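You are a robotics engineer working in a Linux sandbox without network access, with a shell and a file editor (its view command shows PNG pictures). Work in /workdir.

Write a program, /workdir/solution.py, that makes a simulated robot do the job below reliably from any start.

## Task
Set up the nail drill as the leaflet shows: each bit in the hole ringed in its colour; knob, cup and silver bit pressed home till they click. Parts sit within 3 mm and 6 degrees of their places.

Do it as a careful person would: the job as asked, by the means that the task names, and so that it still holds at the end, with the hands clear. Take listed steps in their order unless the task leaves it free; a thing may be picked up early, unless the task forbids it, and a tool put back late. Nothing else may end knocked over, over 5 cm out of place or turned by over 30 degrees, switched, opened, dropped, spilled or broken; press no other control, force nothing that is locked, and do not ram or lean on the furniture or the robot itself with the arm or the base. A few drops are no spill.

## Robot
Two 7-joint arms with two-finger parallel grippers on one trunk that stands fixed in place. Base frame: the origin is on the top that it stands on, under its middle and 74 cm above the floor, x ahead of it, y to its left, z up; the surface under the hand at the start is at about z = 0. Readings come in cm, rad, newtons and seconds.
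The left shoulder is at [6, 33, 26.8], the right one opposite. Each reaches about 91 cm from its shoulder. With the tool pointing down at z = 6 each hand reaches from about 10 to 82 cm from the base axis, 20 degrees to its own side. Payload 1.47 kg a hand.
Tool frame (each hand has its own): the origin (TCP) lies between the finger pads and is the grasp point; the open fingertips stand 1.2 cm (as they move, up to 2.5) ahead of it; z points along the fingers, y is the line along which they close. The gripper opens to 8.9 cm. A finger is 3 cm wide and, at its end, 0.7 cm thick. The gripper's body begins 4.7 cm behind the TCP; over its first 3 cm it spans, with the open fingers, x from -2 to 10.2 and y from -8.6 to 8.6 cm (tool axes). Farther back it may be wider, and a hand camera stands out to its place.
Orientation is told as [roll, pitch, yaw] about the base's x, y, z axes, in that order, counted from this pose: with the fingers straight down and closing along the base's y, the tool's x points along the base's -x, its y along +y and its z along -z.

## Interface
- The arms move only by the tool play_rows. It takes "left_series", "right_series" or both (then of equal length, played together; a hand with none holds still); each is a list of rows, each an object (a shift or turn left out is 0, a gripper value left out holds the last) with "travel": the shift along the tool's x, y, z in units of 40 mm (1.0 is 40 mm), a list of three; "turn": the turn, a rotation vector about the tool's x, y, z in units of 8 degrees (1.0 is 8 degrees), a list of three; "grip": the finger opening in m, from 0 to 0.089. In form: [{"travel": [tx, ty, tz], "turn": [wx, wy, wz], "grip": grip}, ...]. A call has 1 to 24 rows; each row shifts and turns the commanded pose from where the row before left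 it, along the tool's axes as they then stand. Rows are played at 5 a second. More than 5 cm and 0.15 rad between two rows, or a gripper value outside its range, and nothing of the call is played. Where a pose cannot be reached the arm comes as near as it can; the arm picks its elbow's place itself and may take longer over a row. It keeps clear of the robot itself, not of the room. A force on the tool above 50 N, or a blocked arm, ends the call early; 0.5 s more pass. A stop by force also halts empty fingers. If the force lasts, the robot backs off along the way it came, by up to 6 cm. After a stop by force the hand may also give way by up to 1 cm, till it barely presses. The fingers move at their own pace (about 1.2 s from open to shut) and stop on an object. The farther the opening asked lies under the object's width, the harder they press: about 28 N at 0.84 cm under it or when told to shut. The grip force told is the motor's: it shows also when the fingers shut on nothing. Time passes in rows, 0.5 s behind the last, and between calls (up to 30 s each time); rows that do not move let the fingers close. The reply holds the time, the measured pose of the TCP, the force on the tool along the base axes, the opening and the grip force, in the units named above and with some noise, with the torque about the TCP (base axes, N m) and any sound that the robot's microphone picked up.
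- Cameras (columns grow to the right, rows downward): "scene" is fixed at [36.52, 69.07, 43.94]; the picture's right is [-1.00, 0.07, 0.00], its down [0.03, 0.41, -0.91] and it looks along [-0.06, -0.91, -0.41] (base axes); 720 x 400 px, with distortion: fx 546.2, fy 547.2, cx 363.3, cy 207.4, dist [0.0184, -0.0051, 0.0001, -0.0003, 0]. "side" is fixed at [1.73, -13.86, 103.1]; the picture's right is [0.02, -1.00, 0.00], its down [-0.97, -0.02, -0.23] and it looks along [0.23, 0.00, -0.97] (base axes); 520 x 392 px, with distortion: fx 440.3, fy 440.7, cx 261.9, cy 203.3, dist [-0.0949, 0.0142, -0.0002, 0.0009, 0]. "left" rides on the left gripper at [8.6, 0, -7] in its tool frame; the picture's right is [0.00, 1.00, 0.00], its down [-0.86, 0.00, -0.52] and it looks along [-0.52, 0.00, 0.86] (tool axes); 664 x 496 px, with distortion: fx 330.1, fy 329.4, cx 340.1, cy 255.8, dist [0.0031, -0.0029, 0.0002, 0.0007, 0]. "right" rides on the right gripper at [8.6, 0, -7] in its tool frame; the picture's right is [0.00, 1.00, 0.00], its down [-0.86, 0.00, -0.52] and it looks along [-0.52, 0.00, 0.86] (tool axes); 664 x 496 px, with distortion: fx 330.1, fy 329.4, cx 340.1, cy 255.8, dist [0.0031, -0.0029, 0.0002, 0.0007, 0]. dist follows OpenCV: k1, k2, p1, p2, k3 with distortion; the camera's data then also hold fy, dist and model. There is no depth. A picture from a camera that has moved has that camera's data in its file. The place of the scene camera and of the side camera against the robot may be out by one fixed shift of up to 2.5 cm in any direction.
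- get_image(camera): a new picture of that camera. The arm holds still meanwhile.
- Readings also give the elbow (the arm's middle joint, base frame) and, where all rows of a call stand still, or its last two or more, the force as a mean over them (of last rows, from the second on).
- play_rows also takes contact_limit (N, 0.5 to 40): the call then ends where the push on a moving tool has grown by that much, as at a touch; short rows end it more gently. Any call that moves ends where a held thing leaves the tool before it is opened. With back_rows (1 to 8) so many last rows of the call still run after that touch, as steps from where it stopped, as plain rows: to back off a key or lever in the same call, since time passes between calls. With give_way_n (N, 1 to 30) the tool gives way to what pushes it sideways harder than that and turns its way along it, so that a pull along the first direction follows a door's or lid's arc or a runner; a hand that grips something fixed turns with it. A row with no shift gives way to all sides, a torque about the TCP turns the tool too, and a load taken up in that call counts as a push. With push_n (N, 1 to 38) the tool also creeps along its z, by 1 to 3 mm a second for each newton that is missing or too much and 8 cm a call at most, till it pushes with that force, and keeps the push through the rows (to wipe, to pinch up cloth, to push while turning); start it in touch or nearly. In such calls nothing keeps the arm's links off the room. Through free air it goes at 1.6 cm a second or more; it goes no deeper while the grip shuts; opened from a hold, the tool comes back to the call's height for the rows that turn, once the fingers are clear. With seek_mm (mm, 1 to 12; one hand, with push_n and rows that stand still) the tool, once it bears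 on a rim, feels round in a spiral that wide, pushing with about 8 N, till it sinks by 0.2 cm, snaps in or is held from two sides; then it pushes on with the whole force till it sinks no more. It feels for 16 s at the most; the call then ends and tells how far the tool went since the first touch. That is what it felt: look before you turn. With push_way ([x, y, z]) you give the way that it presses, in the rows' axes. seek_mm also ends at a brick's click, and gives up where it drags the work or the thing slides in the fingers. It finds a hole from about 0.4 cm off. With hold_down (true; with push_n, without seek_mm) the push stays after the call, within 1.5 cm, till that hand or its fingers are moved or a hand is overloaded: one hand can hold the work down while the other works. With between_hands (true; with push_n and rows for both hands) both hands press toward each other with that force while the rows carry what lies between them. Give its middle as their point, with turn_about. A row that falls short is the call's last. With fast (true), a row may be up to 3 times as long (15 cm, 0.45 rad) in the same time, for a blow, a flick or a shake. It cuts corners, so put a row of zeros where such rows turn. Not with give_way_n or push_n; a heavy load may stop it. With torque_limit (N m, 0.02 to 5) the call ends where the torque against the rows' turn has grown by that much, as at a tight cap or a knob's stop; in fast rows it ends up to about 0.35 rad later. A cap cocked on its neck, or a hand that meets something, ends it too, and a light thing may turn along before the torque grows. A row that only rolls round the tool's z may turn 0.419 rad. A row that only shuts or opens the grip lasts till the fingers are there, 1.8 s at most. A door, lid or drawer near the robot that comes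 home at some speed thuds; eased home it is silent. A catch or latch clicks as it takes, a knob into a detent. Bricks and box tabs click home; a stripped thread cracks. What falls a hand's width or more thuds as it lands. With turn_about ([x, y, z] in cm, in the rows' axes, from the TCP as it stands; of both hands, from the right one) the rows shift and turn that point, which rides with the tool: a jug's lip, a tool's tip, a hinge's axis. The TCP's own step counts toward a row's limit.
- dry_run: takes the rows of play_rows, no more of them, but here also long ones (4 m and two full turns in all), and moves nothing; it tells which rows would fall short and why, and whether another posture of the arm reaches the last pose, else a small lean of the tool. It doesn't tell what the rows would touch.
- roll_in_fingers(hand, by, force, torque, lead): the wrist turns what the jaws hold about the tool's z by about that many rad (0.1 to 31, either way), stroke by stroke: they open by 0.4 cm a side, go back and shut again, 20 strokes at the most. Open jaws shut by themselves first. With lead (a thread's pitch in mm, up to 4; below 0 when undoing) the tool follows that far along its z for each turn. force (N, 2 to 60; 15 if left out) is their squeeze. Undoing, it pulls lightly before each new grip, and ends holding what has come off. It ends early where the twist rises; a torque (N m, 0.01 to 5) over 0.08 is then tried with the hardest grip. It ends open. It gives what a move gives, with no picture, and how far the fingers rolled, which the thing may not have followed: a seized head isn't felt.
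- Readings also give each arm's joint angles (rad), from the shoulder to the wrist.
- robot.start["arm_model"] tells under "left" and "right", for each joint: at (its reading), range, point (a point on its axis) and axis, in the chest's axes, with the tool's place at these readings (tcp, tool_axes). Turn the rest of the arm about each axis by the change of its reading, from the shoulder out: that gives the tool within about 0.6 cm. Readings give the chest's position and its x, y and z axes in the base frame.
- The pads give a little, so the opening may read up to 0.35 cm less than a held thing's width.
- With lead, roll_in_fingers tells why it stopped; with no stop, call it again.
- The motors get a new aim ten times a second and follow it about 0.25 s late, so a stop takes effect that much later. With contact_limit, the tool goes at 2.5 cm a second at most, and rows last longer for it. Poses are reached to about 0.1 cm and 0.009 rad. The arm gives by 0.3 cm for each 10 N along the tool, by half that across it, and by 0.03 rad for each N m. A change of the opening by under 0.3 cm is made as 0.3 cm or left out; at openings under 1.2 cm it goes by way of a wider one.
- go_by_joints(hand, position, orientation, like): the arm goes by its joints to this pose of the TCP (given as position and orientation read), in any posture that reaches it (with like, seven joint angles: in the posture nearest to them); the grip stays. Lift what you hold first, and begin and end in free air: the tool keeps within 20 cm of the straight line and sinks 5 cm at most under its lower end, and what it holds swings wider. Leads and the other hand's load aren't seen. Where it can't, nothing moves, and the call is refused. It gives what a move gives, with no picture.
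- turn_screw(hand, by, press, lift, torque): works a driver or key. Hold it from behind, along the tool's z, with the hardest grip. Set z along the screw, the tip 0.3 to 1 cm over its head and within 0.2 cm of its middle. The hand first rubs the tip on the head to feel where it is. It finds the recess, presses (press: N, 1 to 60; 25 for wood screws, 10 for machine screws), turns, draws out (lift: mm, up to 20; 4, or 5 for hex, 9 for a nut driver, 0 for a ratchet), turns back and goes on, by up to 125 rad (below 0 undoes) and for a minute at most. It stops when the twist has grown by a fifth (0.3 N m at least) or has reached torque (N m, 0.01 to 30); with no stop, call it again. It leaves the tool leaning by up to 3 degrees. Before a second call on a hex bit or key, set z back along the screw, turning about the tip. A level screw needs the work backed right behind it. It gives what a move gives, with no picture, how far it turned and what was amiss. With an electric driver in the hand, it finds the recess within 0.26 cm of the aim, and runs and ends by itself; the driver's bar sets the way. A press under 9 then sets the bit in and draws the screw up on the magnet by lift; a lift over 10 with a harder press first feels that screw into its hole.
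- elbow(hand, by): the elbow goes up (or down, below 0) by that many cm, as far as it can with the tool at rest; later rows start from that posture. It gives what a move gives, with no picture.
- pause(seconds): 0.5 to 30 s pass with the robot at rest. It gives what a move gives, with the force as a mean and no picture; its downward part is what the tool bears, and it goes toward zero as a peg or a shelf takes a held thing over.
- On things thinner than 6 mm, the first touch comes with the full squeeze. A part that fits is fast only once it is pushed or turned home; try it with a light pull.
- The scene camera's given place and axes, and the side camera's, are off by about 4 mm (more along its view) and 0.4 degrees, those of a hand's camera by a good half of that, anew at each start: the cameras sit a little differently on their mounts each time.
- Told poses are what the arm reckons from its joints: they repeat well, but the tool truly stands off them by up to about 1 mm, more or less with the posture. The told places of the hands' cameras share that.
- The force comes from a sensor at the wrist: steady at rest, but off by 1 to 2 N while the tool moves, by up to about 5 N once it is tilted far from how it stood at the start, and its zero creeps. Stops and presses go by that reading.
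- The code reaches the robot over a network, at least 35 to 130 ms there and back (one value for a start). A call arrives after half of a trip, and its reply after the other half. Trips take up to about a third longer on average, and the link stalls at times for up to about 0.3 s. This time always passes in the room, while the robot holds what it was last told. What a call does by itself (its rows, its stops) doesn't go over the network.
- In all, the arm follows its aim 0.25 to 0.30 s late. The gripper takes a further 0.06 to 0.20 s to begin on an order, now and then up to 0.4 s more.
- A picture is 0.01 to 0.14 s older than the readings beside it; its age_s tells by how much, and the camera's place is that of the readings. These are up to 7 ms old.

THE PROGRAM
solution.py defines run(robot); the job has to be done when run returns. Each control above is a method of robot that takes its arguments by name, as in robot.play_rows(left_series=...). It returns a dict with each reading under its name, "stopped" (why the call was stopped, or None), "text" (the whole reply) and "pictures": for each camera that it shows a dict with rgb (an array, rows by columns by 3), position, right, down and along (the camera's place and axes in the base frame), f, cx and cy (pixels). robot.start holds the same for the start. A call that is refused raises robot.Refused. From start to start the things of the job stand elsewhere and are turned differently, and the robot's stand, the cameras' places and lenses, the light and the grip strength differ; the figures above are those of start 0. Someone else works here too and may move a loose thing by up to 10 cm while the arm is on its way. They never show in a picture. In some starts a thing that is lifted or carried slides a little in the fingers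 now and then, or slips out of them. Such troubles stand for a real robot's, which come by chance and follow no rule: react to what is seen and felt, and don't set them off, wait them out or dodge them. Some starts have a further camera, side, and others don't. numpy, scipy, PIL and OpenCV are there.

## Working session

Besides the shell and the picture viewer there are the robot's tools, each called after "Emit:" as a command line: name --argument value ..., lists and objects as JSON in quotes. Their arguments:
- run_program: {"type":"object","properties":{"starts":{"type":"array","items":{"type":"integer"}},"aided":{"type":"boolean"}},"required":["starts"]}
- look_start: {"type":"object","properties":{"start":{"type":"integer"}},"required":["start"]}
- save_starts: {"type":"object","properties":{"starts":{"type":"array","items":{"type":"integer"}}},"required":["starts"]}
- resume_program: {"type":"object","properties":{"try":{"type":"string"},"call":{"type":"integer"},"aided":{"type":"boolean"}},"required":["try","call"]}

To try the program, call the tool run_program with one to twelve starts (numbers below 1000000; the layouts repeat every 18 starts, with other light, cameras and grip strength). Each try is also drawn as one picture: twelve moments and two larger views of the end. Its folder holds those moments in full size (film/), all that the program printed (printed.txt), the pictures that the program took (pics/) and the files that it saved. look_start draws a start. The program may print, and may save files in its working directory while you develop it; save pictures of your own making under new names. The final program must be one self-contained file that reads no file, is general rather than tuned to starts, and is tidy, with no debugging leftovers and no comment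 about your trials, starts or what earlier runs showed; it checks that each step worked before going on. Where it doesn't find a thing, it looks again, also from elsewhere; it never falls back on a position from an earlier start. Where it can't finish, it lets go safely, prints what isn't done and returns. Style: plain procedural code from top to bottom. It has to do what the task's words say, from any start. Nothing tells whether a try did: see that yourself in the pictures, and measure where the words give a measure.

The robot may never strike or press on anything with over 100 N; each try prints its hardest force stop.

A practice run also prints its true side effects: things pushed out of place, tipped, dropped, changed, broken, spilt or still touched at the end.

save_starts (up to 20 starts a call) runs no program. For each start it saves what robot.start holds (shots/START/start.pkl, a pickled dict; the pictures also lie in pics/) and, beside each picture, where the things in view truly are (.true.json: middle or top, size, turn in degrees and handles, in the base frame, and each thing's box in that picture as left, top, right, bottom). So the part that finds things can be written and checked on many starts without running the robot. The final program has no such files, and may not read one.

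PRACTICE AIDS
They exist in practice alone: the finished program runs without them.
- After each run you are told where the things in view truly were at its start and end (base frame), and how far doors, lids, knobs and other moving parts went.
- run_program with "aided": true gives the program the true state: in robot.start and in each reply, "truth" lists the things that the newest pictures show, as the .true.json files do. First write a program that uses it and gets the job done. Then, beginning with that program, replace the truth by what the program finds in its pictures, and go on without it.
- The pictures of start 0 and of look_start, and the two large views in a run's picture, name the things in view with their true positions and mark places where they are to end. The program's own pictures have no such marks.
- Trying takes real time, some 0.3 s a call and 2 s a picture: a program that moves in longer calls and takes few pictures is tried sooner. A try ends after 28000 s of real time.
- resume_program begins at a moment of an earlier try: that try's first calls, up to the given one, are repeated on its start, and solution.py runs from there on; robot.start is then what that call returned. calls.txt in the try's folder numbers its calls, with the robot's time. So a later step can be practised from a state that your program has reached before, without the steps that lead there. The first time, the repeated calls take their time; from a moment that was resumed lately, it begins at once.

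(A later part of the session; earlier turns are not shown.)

```bash
cd /workdir; cat > summ.py <<'E'
import pickle, json, glob, numpy as np, cv2
for i in range(18):
    s=pickle.load(open(f'shots/{i}/start.pkl','rb'))
    print('=== ',i, list(s['pictures']), s['left_position'], s['right_position'], s['chest position'], s['pictures']['scene']['position'])
    t=json.load(open(f'shots/{i}/pics/000_scene.true.json'))['things']
    for x in t: print('   ',x['name'],x['centre'],x['size'],x['yaw'],x['tilt'],x['foot_top_z'])
E
python3 summ.py
```

```text
===  0 ['scene', 'right', 'left', 'side'] [41.12, 21.27, 31.12] [36.42, -14.4, 32.48] [-0.01, -0.01, 26.8] [36.52 69.07 43.94]
    bit block [19.1, 13.6, 1.7] [15.0, 5.0, 3.4] -96.0 0 [0.0, 3.4]
    green bullet bit [36.4, 12.8, 3.0] [1.0, 1.0, 4.7] 91.0 3 [0.6, 5.3]
    yellow barrel bit [36.2, 22.4, 2.8] [1.0, 1.0, 4.4] 91.0 3 [0.6, 5.0]
    pink cone bit [36.5, 6.4, 2.8] [0.9, 0.9, 4.3] 91.0 3 [0.6, 4.9]
    blue ball bit [6.2, -7.1, 0.4] [1.1, 1.1, 3.7] 63.0 82 [-0.4, 1.2]
    white flame bit [36.4, 9.6, 2.8] [0.8, 0.8, 4.4] 91.0 3 [0.6, 5.0]
    red drum bit [62.1, 4.4, 0.6] [1.2, 1.2, 3.7] -24.0 90 [0.0, 1.2]
    wire brush [36.5, 3.3, 3.7] [1.2, 1.2, 6.2] 91.0 0 [0.6, 6.8]
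    orange sanding sleeve [39.8, -20.1, 1.0] [1.3, 1.3, 1.9] 155.0 0 [0.0, 1.9]
    orange sanding sleeve [19.6, -16.3, 1.0] [1.3, 1.3, 1.9] 48.0 0 [0.0, 1.9]
    purple sanding sleeve [15.2, -20.1, 1.0] [1.3, 1.3, 1.9] 161.0 0 [0.0, 1.9]
    purple sanding sleeve [22.6, -47.7, 1.0] [1.3, 1.3, 1.9] 38.0 0 [0.0, 1.9]
    clear hood [46.0, 12.8, 2.8] [15.7, 5.7, 5.5] -81.0 0 [0.0, 5.5]
    drill handpiece [38.2, -36.1, 1.8] [2.4, 2.4, 12.0] -21.0 90 [0.4, 3.2]
    speed knob [17.9, -52.0, 0.9] [2.8, 2.8, 1.7] 120.0 0 [0.0, 1.7]
    charging cup [14.1, -8.6, 1.8] [3.6, 3.6, 4.4] -48.0 90 [0.0, 3.6]
===  1 ['scene', 'right', 'left', 'side'] [45.81, -6.38, 23.27] [18.64, -70.98, 34.14] [-0.0, -0.0, 26.79] [  -7.05 -113.15   51.31]
    bit block [4.5, -18.0, 1.7] [15.0, 5.0, 3.4] 136.0 0 [0.0, 3.4]
    green bullet bit [34.9, 3.1, 3.0] [1.0, 1.0, 4.7] 91.0 3 [0.6, 5.3]
    yellow barrel bit [34.7, 12.7, 2.8] [1.0, 1.0, 4.4] 91.0 3 [0.6, 5.0]
    pink cone bit [35.0, -3.3, 2.8] [0.9, 0.9, 4.3] 91.0 3 [0.6, 4.9]
    white flame bit [34.9, -0.1, 2.8] [0.8, 0.8, 4.4] 91.0 3 [0.6, 5.0]
    red drum bit [24.8, 7.4, 0.6] [1.2, 1.2, 3.7] 15.0 90 [0.0, 1.2]
    wire brush [35.0, -6.4, 3.7] [1.2, 1.2, 6.2] 91.0 0 [0.6, 6.8]
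    orange sanding sleeve [36.4, -52.9, 1.0] [1.3, 1.3, 1.9] 13.0 0 [0.0, 1.9]
    orange sanding sleeve [28.8, -44.5, 1.0] [1.3, 1.3, 1.9] 81.0 0 [0.0, 1.9]
    purple sanding sleeve [33.1, -51.4, 1.0] [1.3, 1.3, 1.9] 111.0 0 [0.0, 1.9]
    purple sanding sleeve [28.5, -60.3, 1.0] [1.3, 1.3, 1.9] -76.0 0 [0.0, 1.9]
    clear hood [46.8, 6.2, 2.8] [15.7, 5.7, 5.5] 91.0 0 [0.0, 5.5]
    drill handpiece [40.5, -46.9, 1.8] [2.4, 2.4, 12.0] -1.0 90 [0.4, 3.2]
    speed knob [18.5, -48.6, 0.9] [2.8, 2.8, 1.7] 57.0 0 [0.0, 1.7]
    charging cup [47.5, -41.0, 1.8] [3.6, 3.6, 4.4] 150.0 90 [0.0, 3.6]
    silver carbide bit [34.8, 6.3, 2.7] [0.7, 0.7, 4.1] 91.0 3 [0.6, 4.7]
===  2 ['scene', 'right', 'left', 'side'] [37.19, 52.25, 36.34] [46.28, 2.29, 35.26] [0.02, -0.01, 26.79] [ -1.65 120.08  31.38]
    bit block [13.7, 63.5, 1.7] [15.0, 5.0, 3.4] 97.0 0 [0.0, 3.4]
    green bullet bit [33.2, 51.6, 3.0] [1.0, 1.0, 4.7] 87.0 3 [0.6, 5.3]
    yellow barrel bit [33.7, 61.2, 2.8] [1.0, 1.0, 4.4] 87.0 3 [0.6, 5.0]
    pink cone bit [32.8, 45.2, 2.8] [0.9, 0.9, 4.3] 87.0 3 [0.6, 4.9]
    blue ball bit [14.7, 39.8, 0.4] [1.1, 1.1, 3.7] 3.0 82 [-0.4, 1.2]
    white flame bit [33.0, 48.4, 2.8] [0.8, 0.8, 4.4] 87.0 3 [0.6, 5.0]
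    red drum bit [20.6, 58.3, 0.6] [1.2, 1.2, 3.7] -49.0 90 [0.0, 1.2]
    wire brush [32.6, 42.1, 3.7] [1.2, 1.2, 6.2] 87.0 0 [0.6, 6.8]
    orange sanding sleeve [25.8, 5.6, 1.0] [1.3, 1.3, 1.9] -92.0 0 [0.0, 1.9]
    purple sanding sleeve [45.1, 19.9, 1.0] [1.3, 1.3, 1.9] 99.0 0 [0.0, 1.9]
    clear hood [42.7, 58.6, 2.8] [15.7, 5.7, 5.5] 74.0 0 [0.0, 5.5]
    drill handpiece [41.8, -0.9, 1.8] [2.4, 2.4, 12.0] 8.0 90 [0.4, 3.2]
    speed knob [49.6, 20.2, 0.9] [2.8, 2.8, 1.7] 28.0 0 [0.0, 1.7]
    charging cup [18.7, 27.5, 1.8] [3.6, 3.6, 4.4] 26.0 90 [0.0, 3.6]
    silver carbide bit [33.4, 54.8, 2.7] [0.7, 0.7, 4.1] 87.0 3 [0.6, 4.7]
    handpiece rest [41.6, 0.5, 0.7] [8.0, 4.0, 1.3] -82.0 0 [0.0, 1.3]
===  3 ['scene', 'right', 'left', 'side'] [6.79, 73.07, 36.09] [39.05, 3.15, 27.89] [0.0, -0.01, 26.8] [ 32.13 -61.21  44.99]
    bit block [19.0, 50.8, 1.7] [15.0, 5.0, 3.4] -137.0 0 [0.0, 3.4]
    green bullet bit [31.9, 57.9, 3.0] [1.0, 1.0, 4.7] 83.0 3 [0.6, 5.3]
    yellow barrel bit [33.1, 67.4, 2.8] [1.0, 1.0, 4.4] 83.0 3 [0.6, 5.0]
    pink cone bit [31.2, 51.5, 2.8] [0.9, 0.9, 4.3] 83.0 3 [0.6, 4.9]
    blue ball bit [49.8, 28.2, 0.4] [1.1, 1.1, 3.7] -81.0 82 [-0.4, 1.2]
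    white flame bit [31.5, 54.7, 2.8] [0.8, 0.8, 4.4] 83.0 3 [0.6, 5.0]
    red drum bit [49.8, 36.1, 0.6] [1.2, 1.2, 3.7] 77.0 90 [0.0, 1.2]
    wire brush [30.8, 48.5, 3.7] [1.2, 1.2, 6.2] 83.0 0 [0.6, 6.8]
    orange sanding sleeve [42.2, 0.9, 1.0] [1.3, 1.3, 1.9] 25.0 0 [0.0, 1.9]
    orange sanding sleeve [36.5, -14.8, 1.0] [1.3, 1.3, 1.9] -168.0 0 [0.0, 1.9]
    purple sanding sleeve [47.2, -9.1, 1.0] [1.3, 1.3, 1.9] -87.0 0 [0.0, 1.9]
    purple sanding sleeve [31.9, 7.8, 1.0] [1.3, 1.3, 1.9] 8.0 0 [0.0, 1.9]
    clear hood [50.5, 59.6, 2.8] [15.7, 5.7, 5.5] -161.0 0 [0.0, 5.5]
    drill handpiece [31.4, -1.8, 1.8] [2.4, 2.4, 12.0] -5.0 90 [0.4, 3.2]
    speed knob [18.6, 9.2, 0.9] [2.8, 2.8, 1.7] 169.0 0 [0.0, 1.7]
    charging cup [8.6, 3.0, 1.8] [3.6, 3.6, 4.4] 24.0 90 [0.0, 3.6]
===  4 ['scene', 'right', 'left', 'side'] [40.64, 22.13, 26.6] [35.39, -16.69, 35.22] [-0.0, 0.02, 26.8] [22.33 69.77 47.54]
    bit block [18.0, 13.1, 1.7] [15.0, 5.0, 3.4] -90.0 0 [0.0, 3.4]
    green bullet bit [34.5, 13.3, 3.0] [1.0, 1.0, 4.7] 90.0 3 [0.6, 5.3]
    yellow barrel bit [34.5, 22.9, 2.8] [1.0, 1.0, 4.4] 90.0 3 [0.6, 5.0]
    pink cone bit [34.5, 6.9, 2.8] [0.9, 0.9, 4.3] 90.0 3 [0.6, 4.9]
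    blue ball bit [10.6, -10.9, 0.4] [1.1, 1.1, 3.7] 88.0 83 [-0.5, 1.3]
    white flame bit [34.5, 10.1, 2.8] [0.8, 0.8, 4.4] 90.0 3 [0.6, 5.0]
    red drum bit [28.9, 25.6, 0.6] [1.2, 1.2, 3.7] 100.0 90 [0.0, 1.2]
    wire brush [34.5, 3.8, 3.7] [1.2, 1.2, 6.2] 90.0 0 [0.6, 6.8]
    orange sanding sleeve [22.4, -50.9, 1.0] [1.3, 1.3, 1.9] 59.0 0 [0.0, 1.9]
    orange sanding sleeve [15.2, -19.4, 1.0] [1.3, 1.3, 1.9] 12.0 0 [0.0, 1.9]
    purple sanding sleeve [43.8, -31.1, 1.0] [1.3, 1.3, 1.9] -147.0 0 [0.0, 1.9]
    purple sanding sleeve [17.8, -12.5, 1.0] [1.3, 1.3, 1.9] 12.0 0 [0.0, 1.9]
    clear hood [48.1, 19.1, 2.8] [15.7, 5.7, 5.5] -160.0 0 [0.0, 5.5]
    drill handpiece [38.0, -42.6, 1.8] [2.4, 2.4, 12.0] 26.0 90 [0.4, 3.2]
    speed knob [40.1, 6.4, 0.9] [2.8, 2.8, 1.7] -81.0 0 [0.0, 1.7]
    charging cup [43.4, -19.0, 1.8] [3.6, 3.6, 4.4] -90.0 90 [0.0, 3.6]
===  5 ['scene', 'right', 'left', 'side'] [39.03, 24.99, 29.84] [46.25, -1.75, 35.21] [-0.01, -0.02, 26.8] [ 22.31 -82.57  40.86]
    bit block [7.2, 19.2, 1.7] [15.0, 5.0, 3.4] -53.0 0 [0.0, 3.4]
    green bullet bit [35.2, 32.2, 3.0] [1.0, 1.0, 4.7] 97.0 3 [0.6, 5.3]
    yellow barrel bit [34.1, 41.7, 2.8] [1.0, 1.0, 4.4] 97.0 3 [0.6, 5.0]
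    pink cone bit [36.0, 25.9, 2.8] [0.9, 0.9, 4.3] 97.0 3 [0.6, 4.9]
    blue ball bit [34.5, 47.9, 0.4] [1.1, 1.1, 3.7] -55.0 83 [-0.5, 1.3]
    white flame bit [35.6, 29.0, 2.8] [0.8, 0.8, 4.4] 97.0 3 [0.6, 5.0]
    red drum bit [45.5, 4.7, 0.6] [1.2, 1.2, 3.7] -8.0 90 [0.0, 1.2]
    wire brush [36.3, 22.8, 3.7] [1.2, 1.2, 6.2] 97.0 0 [0.6, 6.8]
    orange sanding sleeve [17.3, -37.2, 1.0] [1.3, 1.3, 1.9] 114.0 0 [0.0, 1.9]
    orange sanding sleeve [25.0, -20.3, 1.0] [1.3, 1.3, 1.9] 117.0 0 [0.0, 1.9]
    purple sanding sleeve [4.2, -24.2, 1.0] [1.3, 1.3, 1.9] 170.0 0 [0.0, 1.9]
    purple sanding sleeve [28.7, -19.5, 1.0] [1.3, 1.3, 1.9] 25.0 0 [0.0, 1.9]
    clear hood [51.6, 27.1, 2.8] [15.7, 5.7, 5.5] -9.0 0 [0.0, 5.5]
    drill handpiece [36.9, -21.2, 1.8] [2.4, 2.4, 12.0] 30.0 90 [0.4, 3.2]
    speed knob [26.4, -32.1, 0.9] [2.8, 2.8, 1.7] -163.0 0 [0.0, 1.7]
    charging cup [16.5, 3.1, 1.8] [3.6, 3.6, 4.4] 29.0 90 [0.0, 3.6]
===  6 ['scene', 'right', 'left', 'side'] [37.51, 11.21, 34.9] [41.95, -33.03, 26.1] [-0.0, -0.02, 26.79] [  58.67 -117.46   62.97]
    bit block [9.5, 15.7, 1.7] [15.0, 5.0, 3.4] 81.0 0 [0.0, 3.4]
    green bullet bit [38.1, 12.1, 3.0] [1.0, 1.0, 4.7] 88.0 3 [0.6, 5.3]
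    yellow barrel bit [38.4, 21.7, 2.8] [1.0, 1.0, 4.4] 88.0 3 [0.6, 5.0]
    pink cone bit [37.9, 5.7, 2.8] [0.9, 0.9, 4.3] 88.0 3 [0.6, 4.9]
    white flame bit [38.0, 8.9, 2.8] [0.8, 0.8, 4.4] 88.0 3 [0.6, 5.0]
    red drum bit [27.1, 9.4, 0.6] [1.2, 1.2, 3.7] -153.0 90 [0.0, 1.2]
    wire brush [37.8, 2.6, 3.7] [1.2, 1.2, 6.2] 88.0 0 [0.6, 6.8]
    orange sanding sleeve [36.3, -32.9, 1.0] [1.3, 1.3, 1.9] 61.0 0 [0.0, 1.9]
    orange sanding sleeve [15.7, -28.2, 1.0] [1.3, 1.3, 1.9] -157.0 0 [0.0, 1.9]
    purple sanding sleeve [25.4, -30.9, 1.0] [1.3, 1.3, 1.9] 70.0 0 [0.0, 1.9]
    purple sanding sleeve [29.6, -31.9, 1.0] [1.3, 1.3, 1.9] 52.0 0 [0.0, 1.9]
    clear hood [47.2, -0.4, 2.8] [15.7, 5.7, 5.5] 96.0 0 [0.0, 5.5]
    drill handpiece [30.5, -41.8, 1.8] [2.4, 2.4, 12.0] -11.0 90 [0.4, 3.2]
    speed knob [18.4, -8.5, 0.9] [2.8, 2.8, 1.7] 46.0 0 [0.0, 1.7]
    charging cup [17.0, -21.6, 1.8] [3.6, 3.6, 4.4] 146.0 90 [0.0, 3.6]
    silver carbide bit [38.2, 15.3, 2.7] [0.7, 0.7, 4.1] 88.0 3 [0.6, 4.7]
===  7 ['scene', 'right', 'left', 'side'] [40.94, 21.58, 32.88] [38.26, -8.39, 33.38] [-0.01, -0.0, 26.79] [  9.35 -86.81  35.75]
    bit block [13.3, 10.7, 1.7] [15.0, 5.0, 3.4] -37.0 0 [0.0, 3.4]
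    green bullet bit [34.6, 20.6, 3.0] [1.0, 1.0, 4.7] 87.0 3 [0.6, 5.3]
    yellow barrel bit [35.0, 30.2, 2.8] [1.0, 1.0, 4.4] 87.0 3 [0.6, 5.0]
    pink cone bit [34.2, 14.2, 2.8] [0.9, 0.9, 4.3] 87.0 3 [0.6, 4.9]
    blue ball bit [44.5, 7.8, 0.4] [1.1, 1.1, 3.7] -93.0 82 [-0.4, 1.2]
    white flame bit [34.4, 17.4, 2.8] [0.8, 0.8, 4.4] 87.0 3 [0.6, 5.0]
    red drum bit [21.8, 24.0, 0.6] [1.2, 1.2, 3.7] -3.0 90 [0.0, 1.2]
    wire brush [34.1, 11.1, 3.7] [1.2, 1.2, 6.2] 87.0 0 [0.6, 6.8]
    orange sanding sleeve [46.5, -8.3, 1.0] [1.3, 1.3, 1.9] 86.0 0 [0.0, 1.9]
    orange sanding sleeve [17.2, -10.7, 1.0] [1.3, 1.3, 1.9] 168.0 0 [0.0, 1.9]
    purple sanding sleeve [33.2, -26.8, 1.0] [1.3, 1.3, 1.9] 6.0 0 [0.0, 1.9]
    purple sanding sleeve [27.3, -26.2, 1.0] [1.3, 1.3, 1.9] -31.0 0 [0.0, 1.9]
    clear hood [48.4, 29.9, 2.8] [15.7, 5.7, 5.5] 40.0 0 [0.0, 5.5]
    drill handpiece [44.8, -23.1, 1.8] [2.4, 2.4, 12.0] -2.0 90 [0.4, 3.2]
    speed knob [42.0, -12.4, 0.9] [2.8, 2.8, 1.7] 77.0 0 [0.0, 1.7]
    charging cup [39.7, -35.1, 1.8] [3.6, 3.6, 4.4] 146.0 90 [0.0, 3.6]
===  8 ['scene', 'right', 'left', 'side'] [38.61, 6.47, 33.78] [35.35, -29.96, 33.29] [-0.01, -0.01, 26.81] [  1.58 -99.39  33.22]
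    bit block [9.2, -14.3, 1.7] [15.0, 5.0, 3.4] -101.0 0 [0.0, 3.4]
    green bullet bit [35.5, 14.6, 3.0] [1.0, 1.0, 4.7] 94.0 3 [0.6, 5.3]
    yellow barrel bit [34.9, 24.2, 2.8] [1.0, 1.0, 4.4] 94.0 3 [0.6, 5.0]
    pink cone bit [35.9, 8.3, 2.8] [0.9, 0.9, 4.3] 94.0 3 [0.6, 4.9]
    blue ball bit [25.5, 18.4, 0.4] [1.1, 1.1, 3.7] -125.0 83 [-0.5, 1.3]
    white flame bit [35.7, 11.5, 2.8] [0.8, 0.8, 4.4] 94.0 3 [0.6, 5.0]
    red drum bit [25.9, 3.1, 0.6] [1.2, 1.2, 3.7] 33.0 90 [0.0, 1.2]
    wire brush [36.1, 5.2, 3.7] [1.2, 1.2, 6.2] 94.0 0 [0.6, 6.8]
    orange sanding sleeve [42.0, -0.2, 1.0] [1.3, 1.3, 1.9] -64.0 0 [0.0, 1.9]
    orange sanding sleeve [24.5, -34.7, 1.0] [1.3, 1.3, 1.9] 153.0 0 [0.0, 1.9]
    purple sanding sleeve [14.9, -28.6, 1.0] [1.3, 1.3, 1.9] 72.0 0 [0.0, 1.9]
    purple sanding sleeve [26.8, -42.2, 1.0] [1.3, 1.3, 1.9] 109.0 0 [0.0, 1.9]
    clear hood [48.6, 16.8, 2.8] [15.7, 5.7, 5.5] 122.0 0 [0.0, 5.5]
    drill handpiece [46.2, -41.3, 1.8] [2.4, 2.4, 12.0] -7.0 90 [0.4, 3.2]
    speed knob [45.8, -22.9, 0.9] [2.8, 2.8, 1.7] 72.0 0 [0.0, 1.7]
    charging cup [43.6, -8.6, 1.8] [3.6, 3.6, 4.4] 59.0 90 [0.0, 3.6]
===  9 ['scene', 'right', 'left', 'side'] [41.61, 20.32, 29.33] [36.25, -14.89, 34.7] [0.0, 0.03, 26.8] [ 10.83 -93.81  44.2 ]
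    bit block [22.2, 16.9, 1.7] [15.0, 5.0, 3.4] 32.0 0 [0.0, 3.4]
    green bullet bit [37.4, 11.1, 3.0] [1.0, 1.0, 4.7] 86.0 3 [0.6, 5.3]
    yellow barrel bit [38.1, 20.7, 2.8] [1.0, 1.0, 4.4] 86.0 3 [0.6, 5.0]
    pink cone bit [36.9, 4.7, 2.8] [0.9, 0.9, 4.3] 86.0 3 [0.6, 4.9]
    blue ball bit [20.3, -5.4, 0.4] [1.1, 1.1, 3.7] -11.0 82 [-0.4, 1.2]
    white flame bit [37.1, 7.9, 2.8] [0.8, 0.8, 4.4] 86.0 3 [0.6, 5.0]
    red drum bit [27.8, 32.5, 0.6] [1.2, 1.2, 3.7] -154.0 90 [0.0, 1.2]
    wire brush [36.7, 1.6, 3.7] [1.2, 1.2, 6.2] 86.0 0 [0.6, 6.8]
    orange sanding sleeve [42.4, -32.9, 1.0] [1.3, 1.3, 1.9] -160.0 0 [0.0, 1.9]
    orange sanding sleeve [43.4, -8.4, 1.0] [1.3, 1.3, 1.9] -99.0 0 [0.0, 1.9]
    purple sanding sleeve [16.2, -31.4, 1.0] [1.3, 1.3, 1.9] 6.0 0 [0.0, 1.9]
    purple sanding sleeve [14.2, -43.0, 1.0] [1.3, 1.3, 1.9] -20.0 0 [0.0, 1.9]
    clear hood [51.4, 17.9, 2.8] [15.7, 5.7, 5.5] -174.0 0 [0.0, 5.5]
    drill handpiece [34.4, -36.8, 1.8] [2.4, 2.4, 12.0] 7.0 90 [0.4, 3.2]
    speed knob [3.3, -44.1, 0.9] [2.8, 2.8, 1.7] 172.0 0 [0.0, 1.7]
    charging cup [27.6, -45.0, 1.8] [3.6, 3.6, 4.4] -104.0 90 [0.0, 3.6]
===  10 ['scene', 'right', 'left', 'side'] [42.14, 19.13, 28.1] [38.45, -7.41, 30.48] [0.01, -0.01, 26.81] [-9.21 -1.37 76.04]
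    bit block [11.8, 19.7, 1.7] [15.0, 5.0, 3.4] 22.0 0 [0.0, 3.4]
    green bullet bit [31.6, 24.1, 3.0] [1.0, 1.0, 4.7] 84.0 3 [0.6, 5.3]
    yellow barrel bit [32.6, 33.7, 2.8] [1.0, 1.0, 4.4] 84.0 3 [0.6, 5.0]
    pink cone bit [31.0, 17.8, 2.8] [0.9, 0.9, 4.3] 84.0 3 [0.6, 4.9]
    blue ball bit [48.6, -0.9, 0.4] [1.1, 1.1, 3.7] 15.0 82 [-0.4, 1.2]
    white flame bit [31.3, 21.0, 2.8] [0.8, 0.8, 4.4] 84.0 3 [0.6, 5.0]
    red drum bit [52.8, 31.3, 0.6] [1.2, 1.2, 3.7] -52.0 90 [0.0, 1.2]
    wire brush [30.6, 14.7, 3.7] [1.2, 1.2, 6.2] 84.0 0 [0.6, 6.8]
    orange sanding sleeve [25.1, -23.2, 1.0] [1.3, 1.3, 1.9] 6.0 0 [0.0, 1.9]
    orange sanding sleeve [46.6, -30.5, 1.0] [1.3, 1.3, 1.9] -159.0 0 [0.0, 1.9]
    purple sanding sleeve [32.0, -46.0, 1.0] [1.3, 1.3, 1.9] 104.0 0 [0.0, 1.9]
    purple sanding sleeve [34.2, -40.7, 1.0] [1.3, 1.3, 1.9] 163.0 0 [0.0, 1.9]
    clear hood [45.2, 15.0, 2.8] [15.7, 5.7, 5.5] -75.0 0 [0.0, 5.5]
    drill handpiece [39.5, -33.8, 1.8] [2.4, 2.4, 12.0] 14.0 90 [0.4, 3.2]
    speed knob [14.5, 3.0, 0.9] [2.8, 2.8, 1.7] 87.0 0 [0.0, 1.7]
    charging cup [16.6, -20.6, 1.8] [3.6, 3.6, 4.4] -26.0 90 [0.0, 3.6]
===  11 ['scene', 'right', 'left', 'side'] [38.97, 24.97, 28.17] [37.43, -11.45, 31.99] [0.01, 0.01, 26.81] [-8.41 -1.02 76.61]
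    bit block [44.5, 12.1, 1.7] [15.0, 5.0, 3.4] -109.0 0 [0.0, 3.4]
    green bullet bit [34.5, 23.3, 3.0] [1.0, 1.0, 4.7] 90.0 3 [0.6, 5.3]
    yellow barrel bit [34.5, 32.9, 2.8] [1.0, 1.0, 4.4] 90.0 3 [0.6, 5.0]
    pink cone bit [34.5, 16.9, 2.8] [0.9, 0.9, 4.3] 90.0 3 [0.6, 4.9]
    blue ball bit [18.6, 9.2, 0.4] [1.1, 1.1, 3.7] -160.0 83 [-0.5, 1.3]
    white flame bit [34.5, 20.1, 2.8] [0.8, 0.8, 4.4] 90.0 3 [0.6, 5.0]
    red drum bit [20.0, 30.3, 0.6] [1.2, 1.2, 3.7] 79.0 90 [0.0, 1.2]
    wire brush [34.5, 13.8, 3.7] [1.2, 1.2, 6.2] 90.0 0 [0.6, 6.8]
    orange sanding sleeve [47.3, -39.9, 1.0] [1.3, 1.3, 1.9] -51.0 0 [0.0, 1.9]
    orange sanding sleeve [18.0, -12.4, 1.0] [1.3, 1.3, 1.9] 94.0 0 [0.0, 1.9]
    purple sanding sleeve [40.1, -38.9, 1.0] [1.3, 1.3, 1.9] -135.0 0 [0.0, 1.9]
    purple sanding sleeve [35.2, -43.0, 1.0] [1.3, 1.3, 1.9] -38.0 0 [0.0, 1.9]
    clear hood [51.2, 27.4, 2.8] [15.7, 5.7, 5.5] -159.0 0 [0.0, 5.5]
    drill handpiece [43.9, -18.0, 1.8] [2.4, 2.4, 12.0] -7.0 90 [0.4, 3.2]
    speed knob [40.2, -32.7, 0.9] [2.8, 2.8, 1.7] -119.0 0 [0.0, 1.7]
    charging cup [29.8, -24.5, 1.8] [3.6, 3.6, 4.4] -74.0 90 [0.0, 3.6]
===  12 ['scene', 'right', 'left', 'side'] [43.31, 16.27, 29.86] [43.16, -16.58, 30.13] [-0.01, -0.0, 26.8] [112.28 -64.29  50.6 ]
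    bit block [30.8, 24.3, 1.7] [15.0, 5.0, 3.4] 64.0 0 [0.0, 3.4]
    green bullet bit [26.5, 5.2, 3.0] [1.0, 1.0, 4.7] -177.0 3 [0.6, 5.3]
    yellow barrel bit [16.9, 4.7, 2.8] [1.0, 1.0, 4.4] -177.0 3 [0.6, 5.0]
    pink cone bit [32.9, 5.6, 2.8] [0.9, 0.9, 4.3] -177.0 3 [0.6, 4.9]
    blue ball bit [20.5, -5.7, 0.4] [1.1, 1.1, 3.7] 43.0 82 [-0.4, 1.2]
    white flame bit [29.7, 5.4, 2.8] [0.8, 0.8, 4.4] -177.0 3 [0.6, 5.0]
    red drum bit [14.3, -5.2, 0.6] [1.2, 1.2, 3.7] 53.0 90 [0.0, 1.2]
    wire brush [36.0, 5.7, 3.7] [1.2, 1.2, 6.2] -177.0 0 [0.6, 6.8]
    orange sanding sleeve [69.3, 10.1, 1.0] [1.3, 1.3, 1.9] 86.0 0 [0.0, 1.9]
    orange sanding sleeve [67.2, -23.8, 1.0] [1.3, 1.3, 1.9] 92.0 0 [0.0, 1.9]
    purple sanding sleeve [58.4, 19.3, 1.0] [1.3, 1.3, 1.9] -110.0 0 [0.0, 1.9]
    purple sanding sleeve [49.1, -10.6, 1.0] [1.3, 1.3, 1.9] 94.0 0 [0.0, 1.9]
    clear hood [40.9, -23.4, 2.8] [15.7, 5.7, 5.5] -12.0 0 [0.0, 5.5]
    drill handpiece [85.0, 7.9, 1.8] [2.4, 2.4, 12.0] 88.0 90 [0.4, 3.2]
    speed knob [47.6, 14.2, 0.9] [2.8, 2.8, 1.7] 119.0 0 [0.0, 1.7]
    charging cup [77.7, 15.4, 1.8] [3.6, 3.6, 4.4] 176.0 90 [0.0, 3.6]
===  13 ['scene', 'right', 'left', 'side'] [45.18, 27.01, 29.8] [35.63, -16.33, 35.31] [0.01, 0.0, 26.79] [ 52.14 -91.02  40.45]
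    bit block [8.6, 10.6, 1.7] [15.0, 5.0, 3.4] 178.0 0 [0.0, 3.4]
    green bullet bit [29.5, 18.3, 3.0] [1.0, 1.0, 4.7] 90.0 3 [0.6, 5.3]
    yellow barrel bit [29.5, 27.9, 2.8] [1.0, 1.0, 4.4] 90.0 3 [0.6, 5.0]
    pink cone bit [29.5, 11.9, 2.8] [0.9, 0.9, 4.3] 90.0 3 [0.6, 4.9]
    blue ball bit [14.1, 24.0, 0.4] [1.1, 1.1, 3.7] 92.0 82 [-0.4, 1.2]
    white flame bit [29.5, 15.1, 2.8] [0.8, 0.8, 4.4] 90.0 3 [0.6, 5.0]
    red drum bit [7.2, 19.4, 0.6] [1.2, 1.2, 3.7] 83.0 90 [0.0, 1.2]
    wire brush [29.5, 8.8, 3.7] [1.2, 1.2, 6.2] 90.0 0 [0.6, 6.8]
    orange sanding sleeve [18.0, -35.6, 1.0] [1.3, 1.3, 1.9] 23.0 0 [0.0, 1.9]
    orange sanding sleeve [44.6, -26.2, 1.0] [1.3, 1.3, 1.9] 24.0 0 [0.0, 1.9]
    purple sanding sleeve [39.2, -21.8, 1.0] [1.3, 1.3, 1.9] -113.0 0 [0.0, 1.9]
    purple sanding sleeve [29.4, -49.8, 1.0] [1.3, 1.3, 1.9] -155.0 0 [0.0, 1.9]
    clear hood [47.0, 22.3, 2.8] [15.7, 5.7, 5.5] -55.0 0 [0.0, 5.5]
    drill handpiece [29.2, -34.4, 1.8] [2.4, 2.4, 12.0] -26.0 90 [0.4, 3.2]
    speed knob [44.1, -14.6, 0.9] [2.8, 2.8, 1.7] -50.0 0 [0.0, 1.7]
    charging cup [11.1, -18.5, 1.8] [3.6, 3.6, 4.4] 19.0 90 [0.0, 3.6]
===  14 ['scene', 'right', 'left', 'side'] [6.83, 73.03, 32.87] [38.58, 6.5, 30.5] [-0.0, 0.0, 26.81] [ 38.25 115.65  41.68]
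    bit block [11.1, 55.6, 1.7] [15.0, 5.0, 3.4] 151.0 0 [0.0, 3.4]
    green bullet bit [33.5, 54.8, 3.0] [1.0, 1.0, 4.7] 84.0 3 [0.6, 5.3]
    yellow barrel bit [34.5, 64.4, 2.8] [1.0, 1.0, 4.4] 84.0 3 [0.6, 5.0]
    pink cone bit [32.9, 48.5, 2.8] [0.9, 0.9, 4.3] 84.0 3 [0.6, 4.9]
    blue ball bit [51.9, 61.1, 0.4] [1.1, 1.1, 3.7] 20.0 83 [-0.5, 1.3]
    white flame bit [33.2, 51.7, 2.8] [0.8, 0.8, 4.4] 84.0 3 [0.6, 5.0]
    red drum bit [42.3, 58.6, 0.6] [1.2, 1.2, 3.7] 166.0 90 [0.0, 1.2]
    wire brush [32.5, 45.4, 3.7] [1.2, 1.2, 6.2] 84.0 0 [0.6, 6.8]
    orange sanding sleeve [46.2, 30.1, 1.0] [1.3, 1.3, 1.9] -77.0 0 [0.0, 1.9]
    orange sanding sleeve [23.7, -15.9, 1.0] [1.3, 1.3, 1.9] -76.0 0 [0.0, 1.9]
    purple sanding sleeve [33.1, -8.3, 1.0] [1.3, 1.3, 1.9] 163.0 0 [0.0, 1.9]
    purple sanding sleeve [18.8, 34.2, 1.0] [1.3, 1.3, 1.9] -96.0 0 [0.0, 1.9]
    clear hood [18.3, 69.4, 2.8] [15.7, 5.7, 5.5] -172.0 0 [0.0, 5.5]
    drill handpiece [42.2, 0.8, 1.8] [2.4, 2.4, 12.0] 33.0 90 [0.4, 3.2]
    speed knob [31.2, -1.3, 0.9] [2.8, 2.8, 1.7] -27.0 0 [0.0, 1.7]
    charging cup [12.0, 13.2, 1.8] [3.6, 3.6, 4.4] -8.0 90 [0.0, 3.6]
===  15 ['scene', 'right', 'left', 'side'] [43.29, 16.39, 26.88] [34.9, -17.8, 35.38] [-0.01, 0.03, 26.8] [ 13.4  -79.21  49.06]
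    bit block [18.4, 0.1, 1.7] [15.0, 5.0, 3.4] -87.0 0 [0.0, 3.4]
    green bullet bit [39.0, 26.2, 3.0] [1.0, 1.0, 4.7] 102.0 3 [0.6, 5.3]
    yellow barrel bit [36.9, 35.6, 2.8] [1.0, 1.0, 4.4] 102.0 3 [0.6, 5.0]
    pink cone bit [40.3, 20.0, 2.8] [0.9, 0.9, 4.3] 102.0 3 [0.6, 4.9]
    blue ball bit [54.1, 22.8, 0.4] [1.1, 1.1, 3.7] 7.0 83 [-0.5, 1.3]
    white flame bit [39.6, 23.1, 2.8] [0.8, 0.8, 4.4] 102.0 3 [0.6, 5.0]
    red drum bit [45.1, 3.9, 0.6] [1.2, 1.2, 3.7] 0.0 90 [0.0, 1.2]
    wire brush [40.9, 16.9, 3.7] [1.2, 1.2, 6.2] 102.0 0 [0.6, 6.8]
    orange sanding sleeve [41.6, -0.7, 1.0] [1.3, 1.3, 1.9] 154.0 0 [0.0, 1.9]
    orange sanding sleeve [20.3, -23.8, 1.0] [1.3, 1.3, 1.9] 72.0 0 [0.0, 1.9]
    purple sanding sleeve [28.4, -36.9, 1.0] [1.3, 1.3, 1.9] 118.0 0 [0.0, 1.9]
    purple sanding sleeve [28.0, -21.9, 1.0] [1.3, 1.3, 1.9] -162.0 0 [0.0, 1.9]
    clear hood [20.3, 22.5, 2.8] [15.7, 5.7, 5.5] -39.0 0 [0.0, 5.5]
    drill handpiece [38.7, -30.2, 1.8] [2.4, 2.4, 12.0] -2.0 90 [0.4, 3.2]
    speed knob [43.3, -15.9, 0.9] [2.8, 2.8, 1.7] 63.0 0 [0.0, 1.7]
    charging cup [46.0, -23.0, 1.8] [3.6, 3.6, 4.4] -88.0 90 [0.0, 3.6]
===  16 ['scene', 'right', 'left', 'side'] [47.19, 45.18, 32.35] [46.22, -2.92, 28.32] [0.01, 0.0, 26.79] [51.13 89.54 51.24]
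    bit block [35.1, 50.7, 1.7] [15.0, 5.0, 3.4] -16.0 0 [0.0, 3.4]
    green bullet bit [28.0, 28.9, 3.0] [1.0, 1.0, 4.7] 85.0 3 [0.6, 5.3]
    yellow barrel bit [28.9, 38.5, 2.8] [1.0, 1.0, 4.4] 85.0 3 [0.6, 5.0]
    pink cone bit [27.5, 22.5, 2.8] [0.9, 0.9, 4.3] 85.0 3 [0.6, 4.9]
    blue ball bit [35.0, 14.6, 0.4] [1.1, 1.1, 3.7] 49.0 82 [-0.4, 1.2]
    white flame bit [27.8, 25.7, 2.8] [0.8, 0.8, 4.4] 85.0 3 [0.6, 5.0]
    red drum bit [18.2, 44.0, 0.6] [1.2, 1.2, 3.7] 171.0 90 [0.0, 1.2]
    wire brush [27.2, 19.5, 3.7] [1.2, 1.2, 6.2] 85.0 0 [0.6, 6.8]
    orange sanding sleeve [13.2, 0.6, 1.0] [1.3, 1.3, 1.9] 172.0 0 [0.0, 1.9]
    orange sanding sleeve [28.0, -31.7, 1.0] [1.3, 1.3, 1.9] -27.0 0 [0.0, 1.9]
    purple sanding sleeve [16.2, -33.8, 1.0] [1.3, 1.3, 1.9] -123.0 0 [0.0, 1.9]
    purple sanding sleeve [9.4, -24.6, 1.0] [1.3, 1.3, 1.9] -53.0 0 [0.0, 1.9]
    clear hood [43.5, 25.5, 2.8] [15.7, 5.7, 5.5] -81.0 0 [0.0, 5.5]
    drill handpiece [35.2, -22.0, 1.8] [2.4, 2.4, 12.0] -13.0 90 [0.4, 3.2]
    speed knob [-3.3, -19.3, 0.9] [2.8, 2.8, 1.7] 116.0 0 [0.0, 1.7]
    charging cup [27.6, -25.8, 1.8] [3.6, 3.6, 4.4] -19.0 90 [0.0, 3.6]
===  17 ['scene', 'right', 'left', 'side'] [35.33, 29.9, 33.0] [38.14, -8.84, 30.87] [0.0, -0.01, 26.8] [ 32.83 -82.22  53.18]
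    bit block [12.5, 17.6, 1.7] [15.0, 5.0, 3.4] -104.0 0 [0.0, 3.4]
    green bullet bit [33.0, 24.7, 3.0] [1.0, 1.0, 4.7] 89.0 3 [0.6, 5.3]
    yellow barrel bit [33.1, 34.3, 2.8] [1.0, 1.0, 4.4] 89.0 3 [0.6, 5.0]
    pink cone bit [32.9, 18.3, 2.8] [0.9, 0.9, 4.3] 89.0 3 [0.6, 4.9]
    blue ball bit [20.4, 3.3, 0.4] [1.1, 1.1, 3.7] -136.0 83 [-0.5, 1.3]
    white flame bit [32.9, 21.5, 2.8] [0.8, 0.8, 4.4] 89.0 3 [0.6, 5.0]
    red drum bit [38.9, 37.4, 0.6] [1.2, 1.2, 3.7] 57.0 90 [0.0, 1.2]
    wire brush [32.8, 15.2, 3.7] [1.2, 1.2, 6.2] 89.0 0 [0.6, 6.8]
    orange sanding sleeve [44.0, -10.2, 1.0] [1.3, 1.3, 1.9] -105.0 0 [0.0, 1.9]
    orange sanding sleeve [38.6, -37.1, 1.0] [1.3, 1.3, 1.9] -26.0 0 [0.0, 1.9]
    purple sanding sleeve [23.7, -33.4, 1.0] [1.3, 1.3, 1.9] -136.0 0 [0.0, 1.9]
    purple sanding sleeve [14.3, -20.3, 1.0] [1.3, 1.3, 1.9] 129.0 0 [0.0, 1.9]
    clear hood [51.2, 19.0, 2.8] [15.7, 5.7, 5.5] -137.0 0 [0.0, 5.5]
    drill handpiece [40.5, -28.3, 1.8] [2.4, 2.4, 12.0] 15.0 90 [0.4, 3.2]
    speed knob [17.7, -32.4, 0.9] [2.8, 2.8, 1.7] 120.0 0 [0.0, 1.7]
    charging cup [42.3, 5.6, 1.8] [3.6, 3.6, 4.4] 143.0 90 [0.0, 3.6]
```

```bash
cd /workdir; mkdir -p v; cat > mont.py <<'E'
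import pickle, numpy as np, cv2
for cam in ['side','scene']:
  for part in range(3):
    ims=[]
    for i in range(part*6,part*6+6):
        s=pickle.load(open(f'shots/{i}/start.pkl','rb'))
        im=s['pictures'][cam]['rgb'][:,:,::-1].copy()
        cv2.putText(im,str(i),(5,20),0,0.7,(0,255,255),2)
        ims.append(im)
    cv2.imwrite(f'v/m_{cam}{part}.png',np.vstack([np.hstack(ims[:3]),np.hstack(ims[3:])]))
E
python3 mont.py
```

```text
(no output)
```

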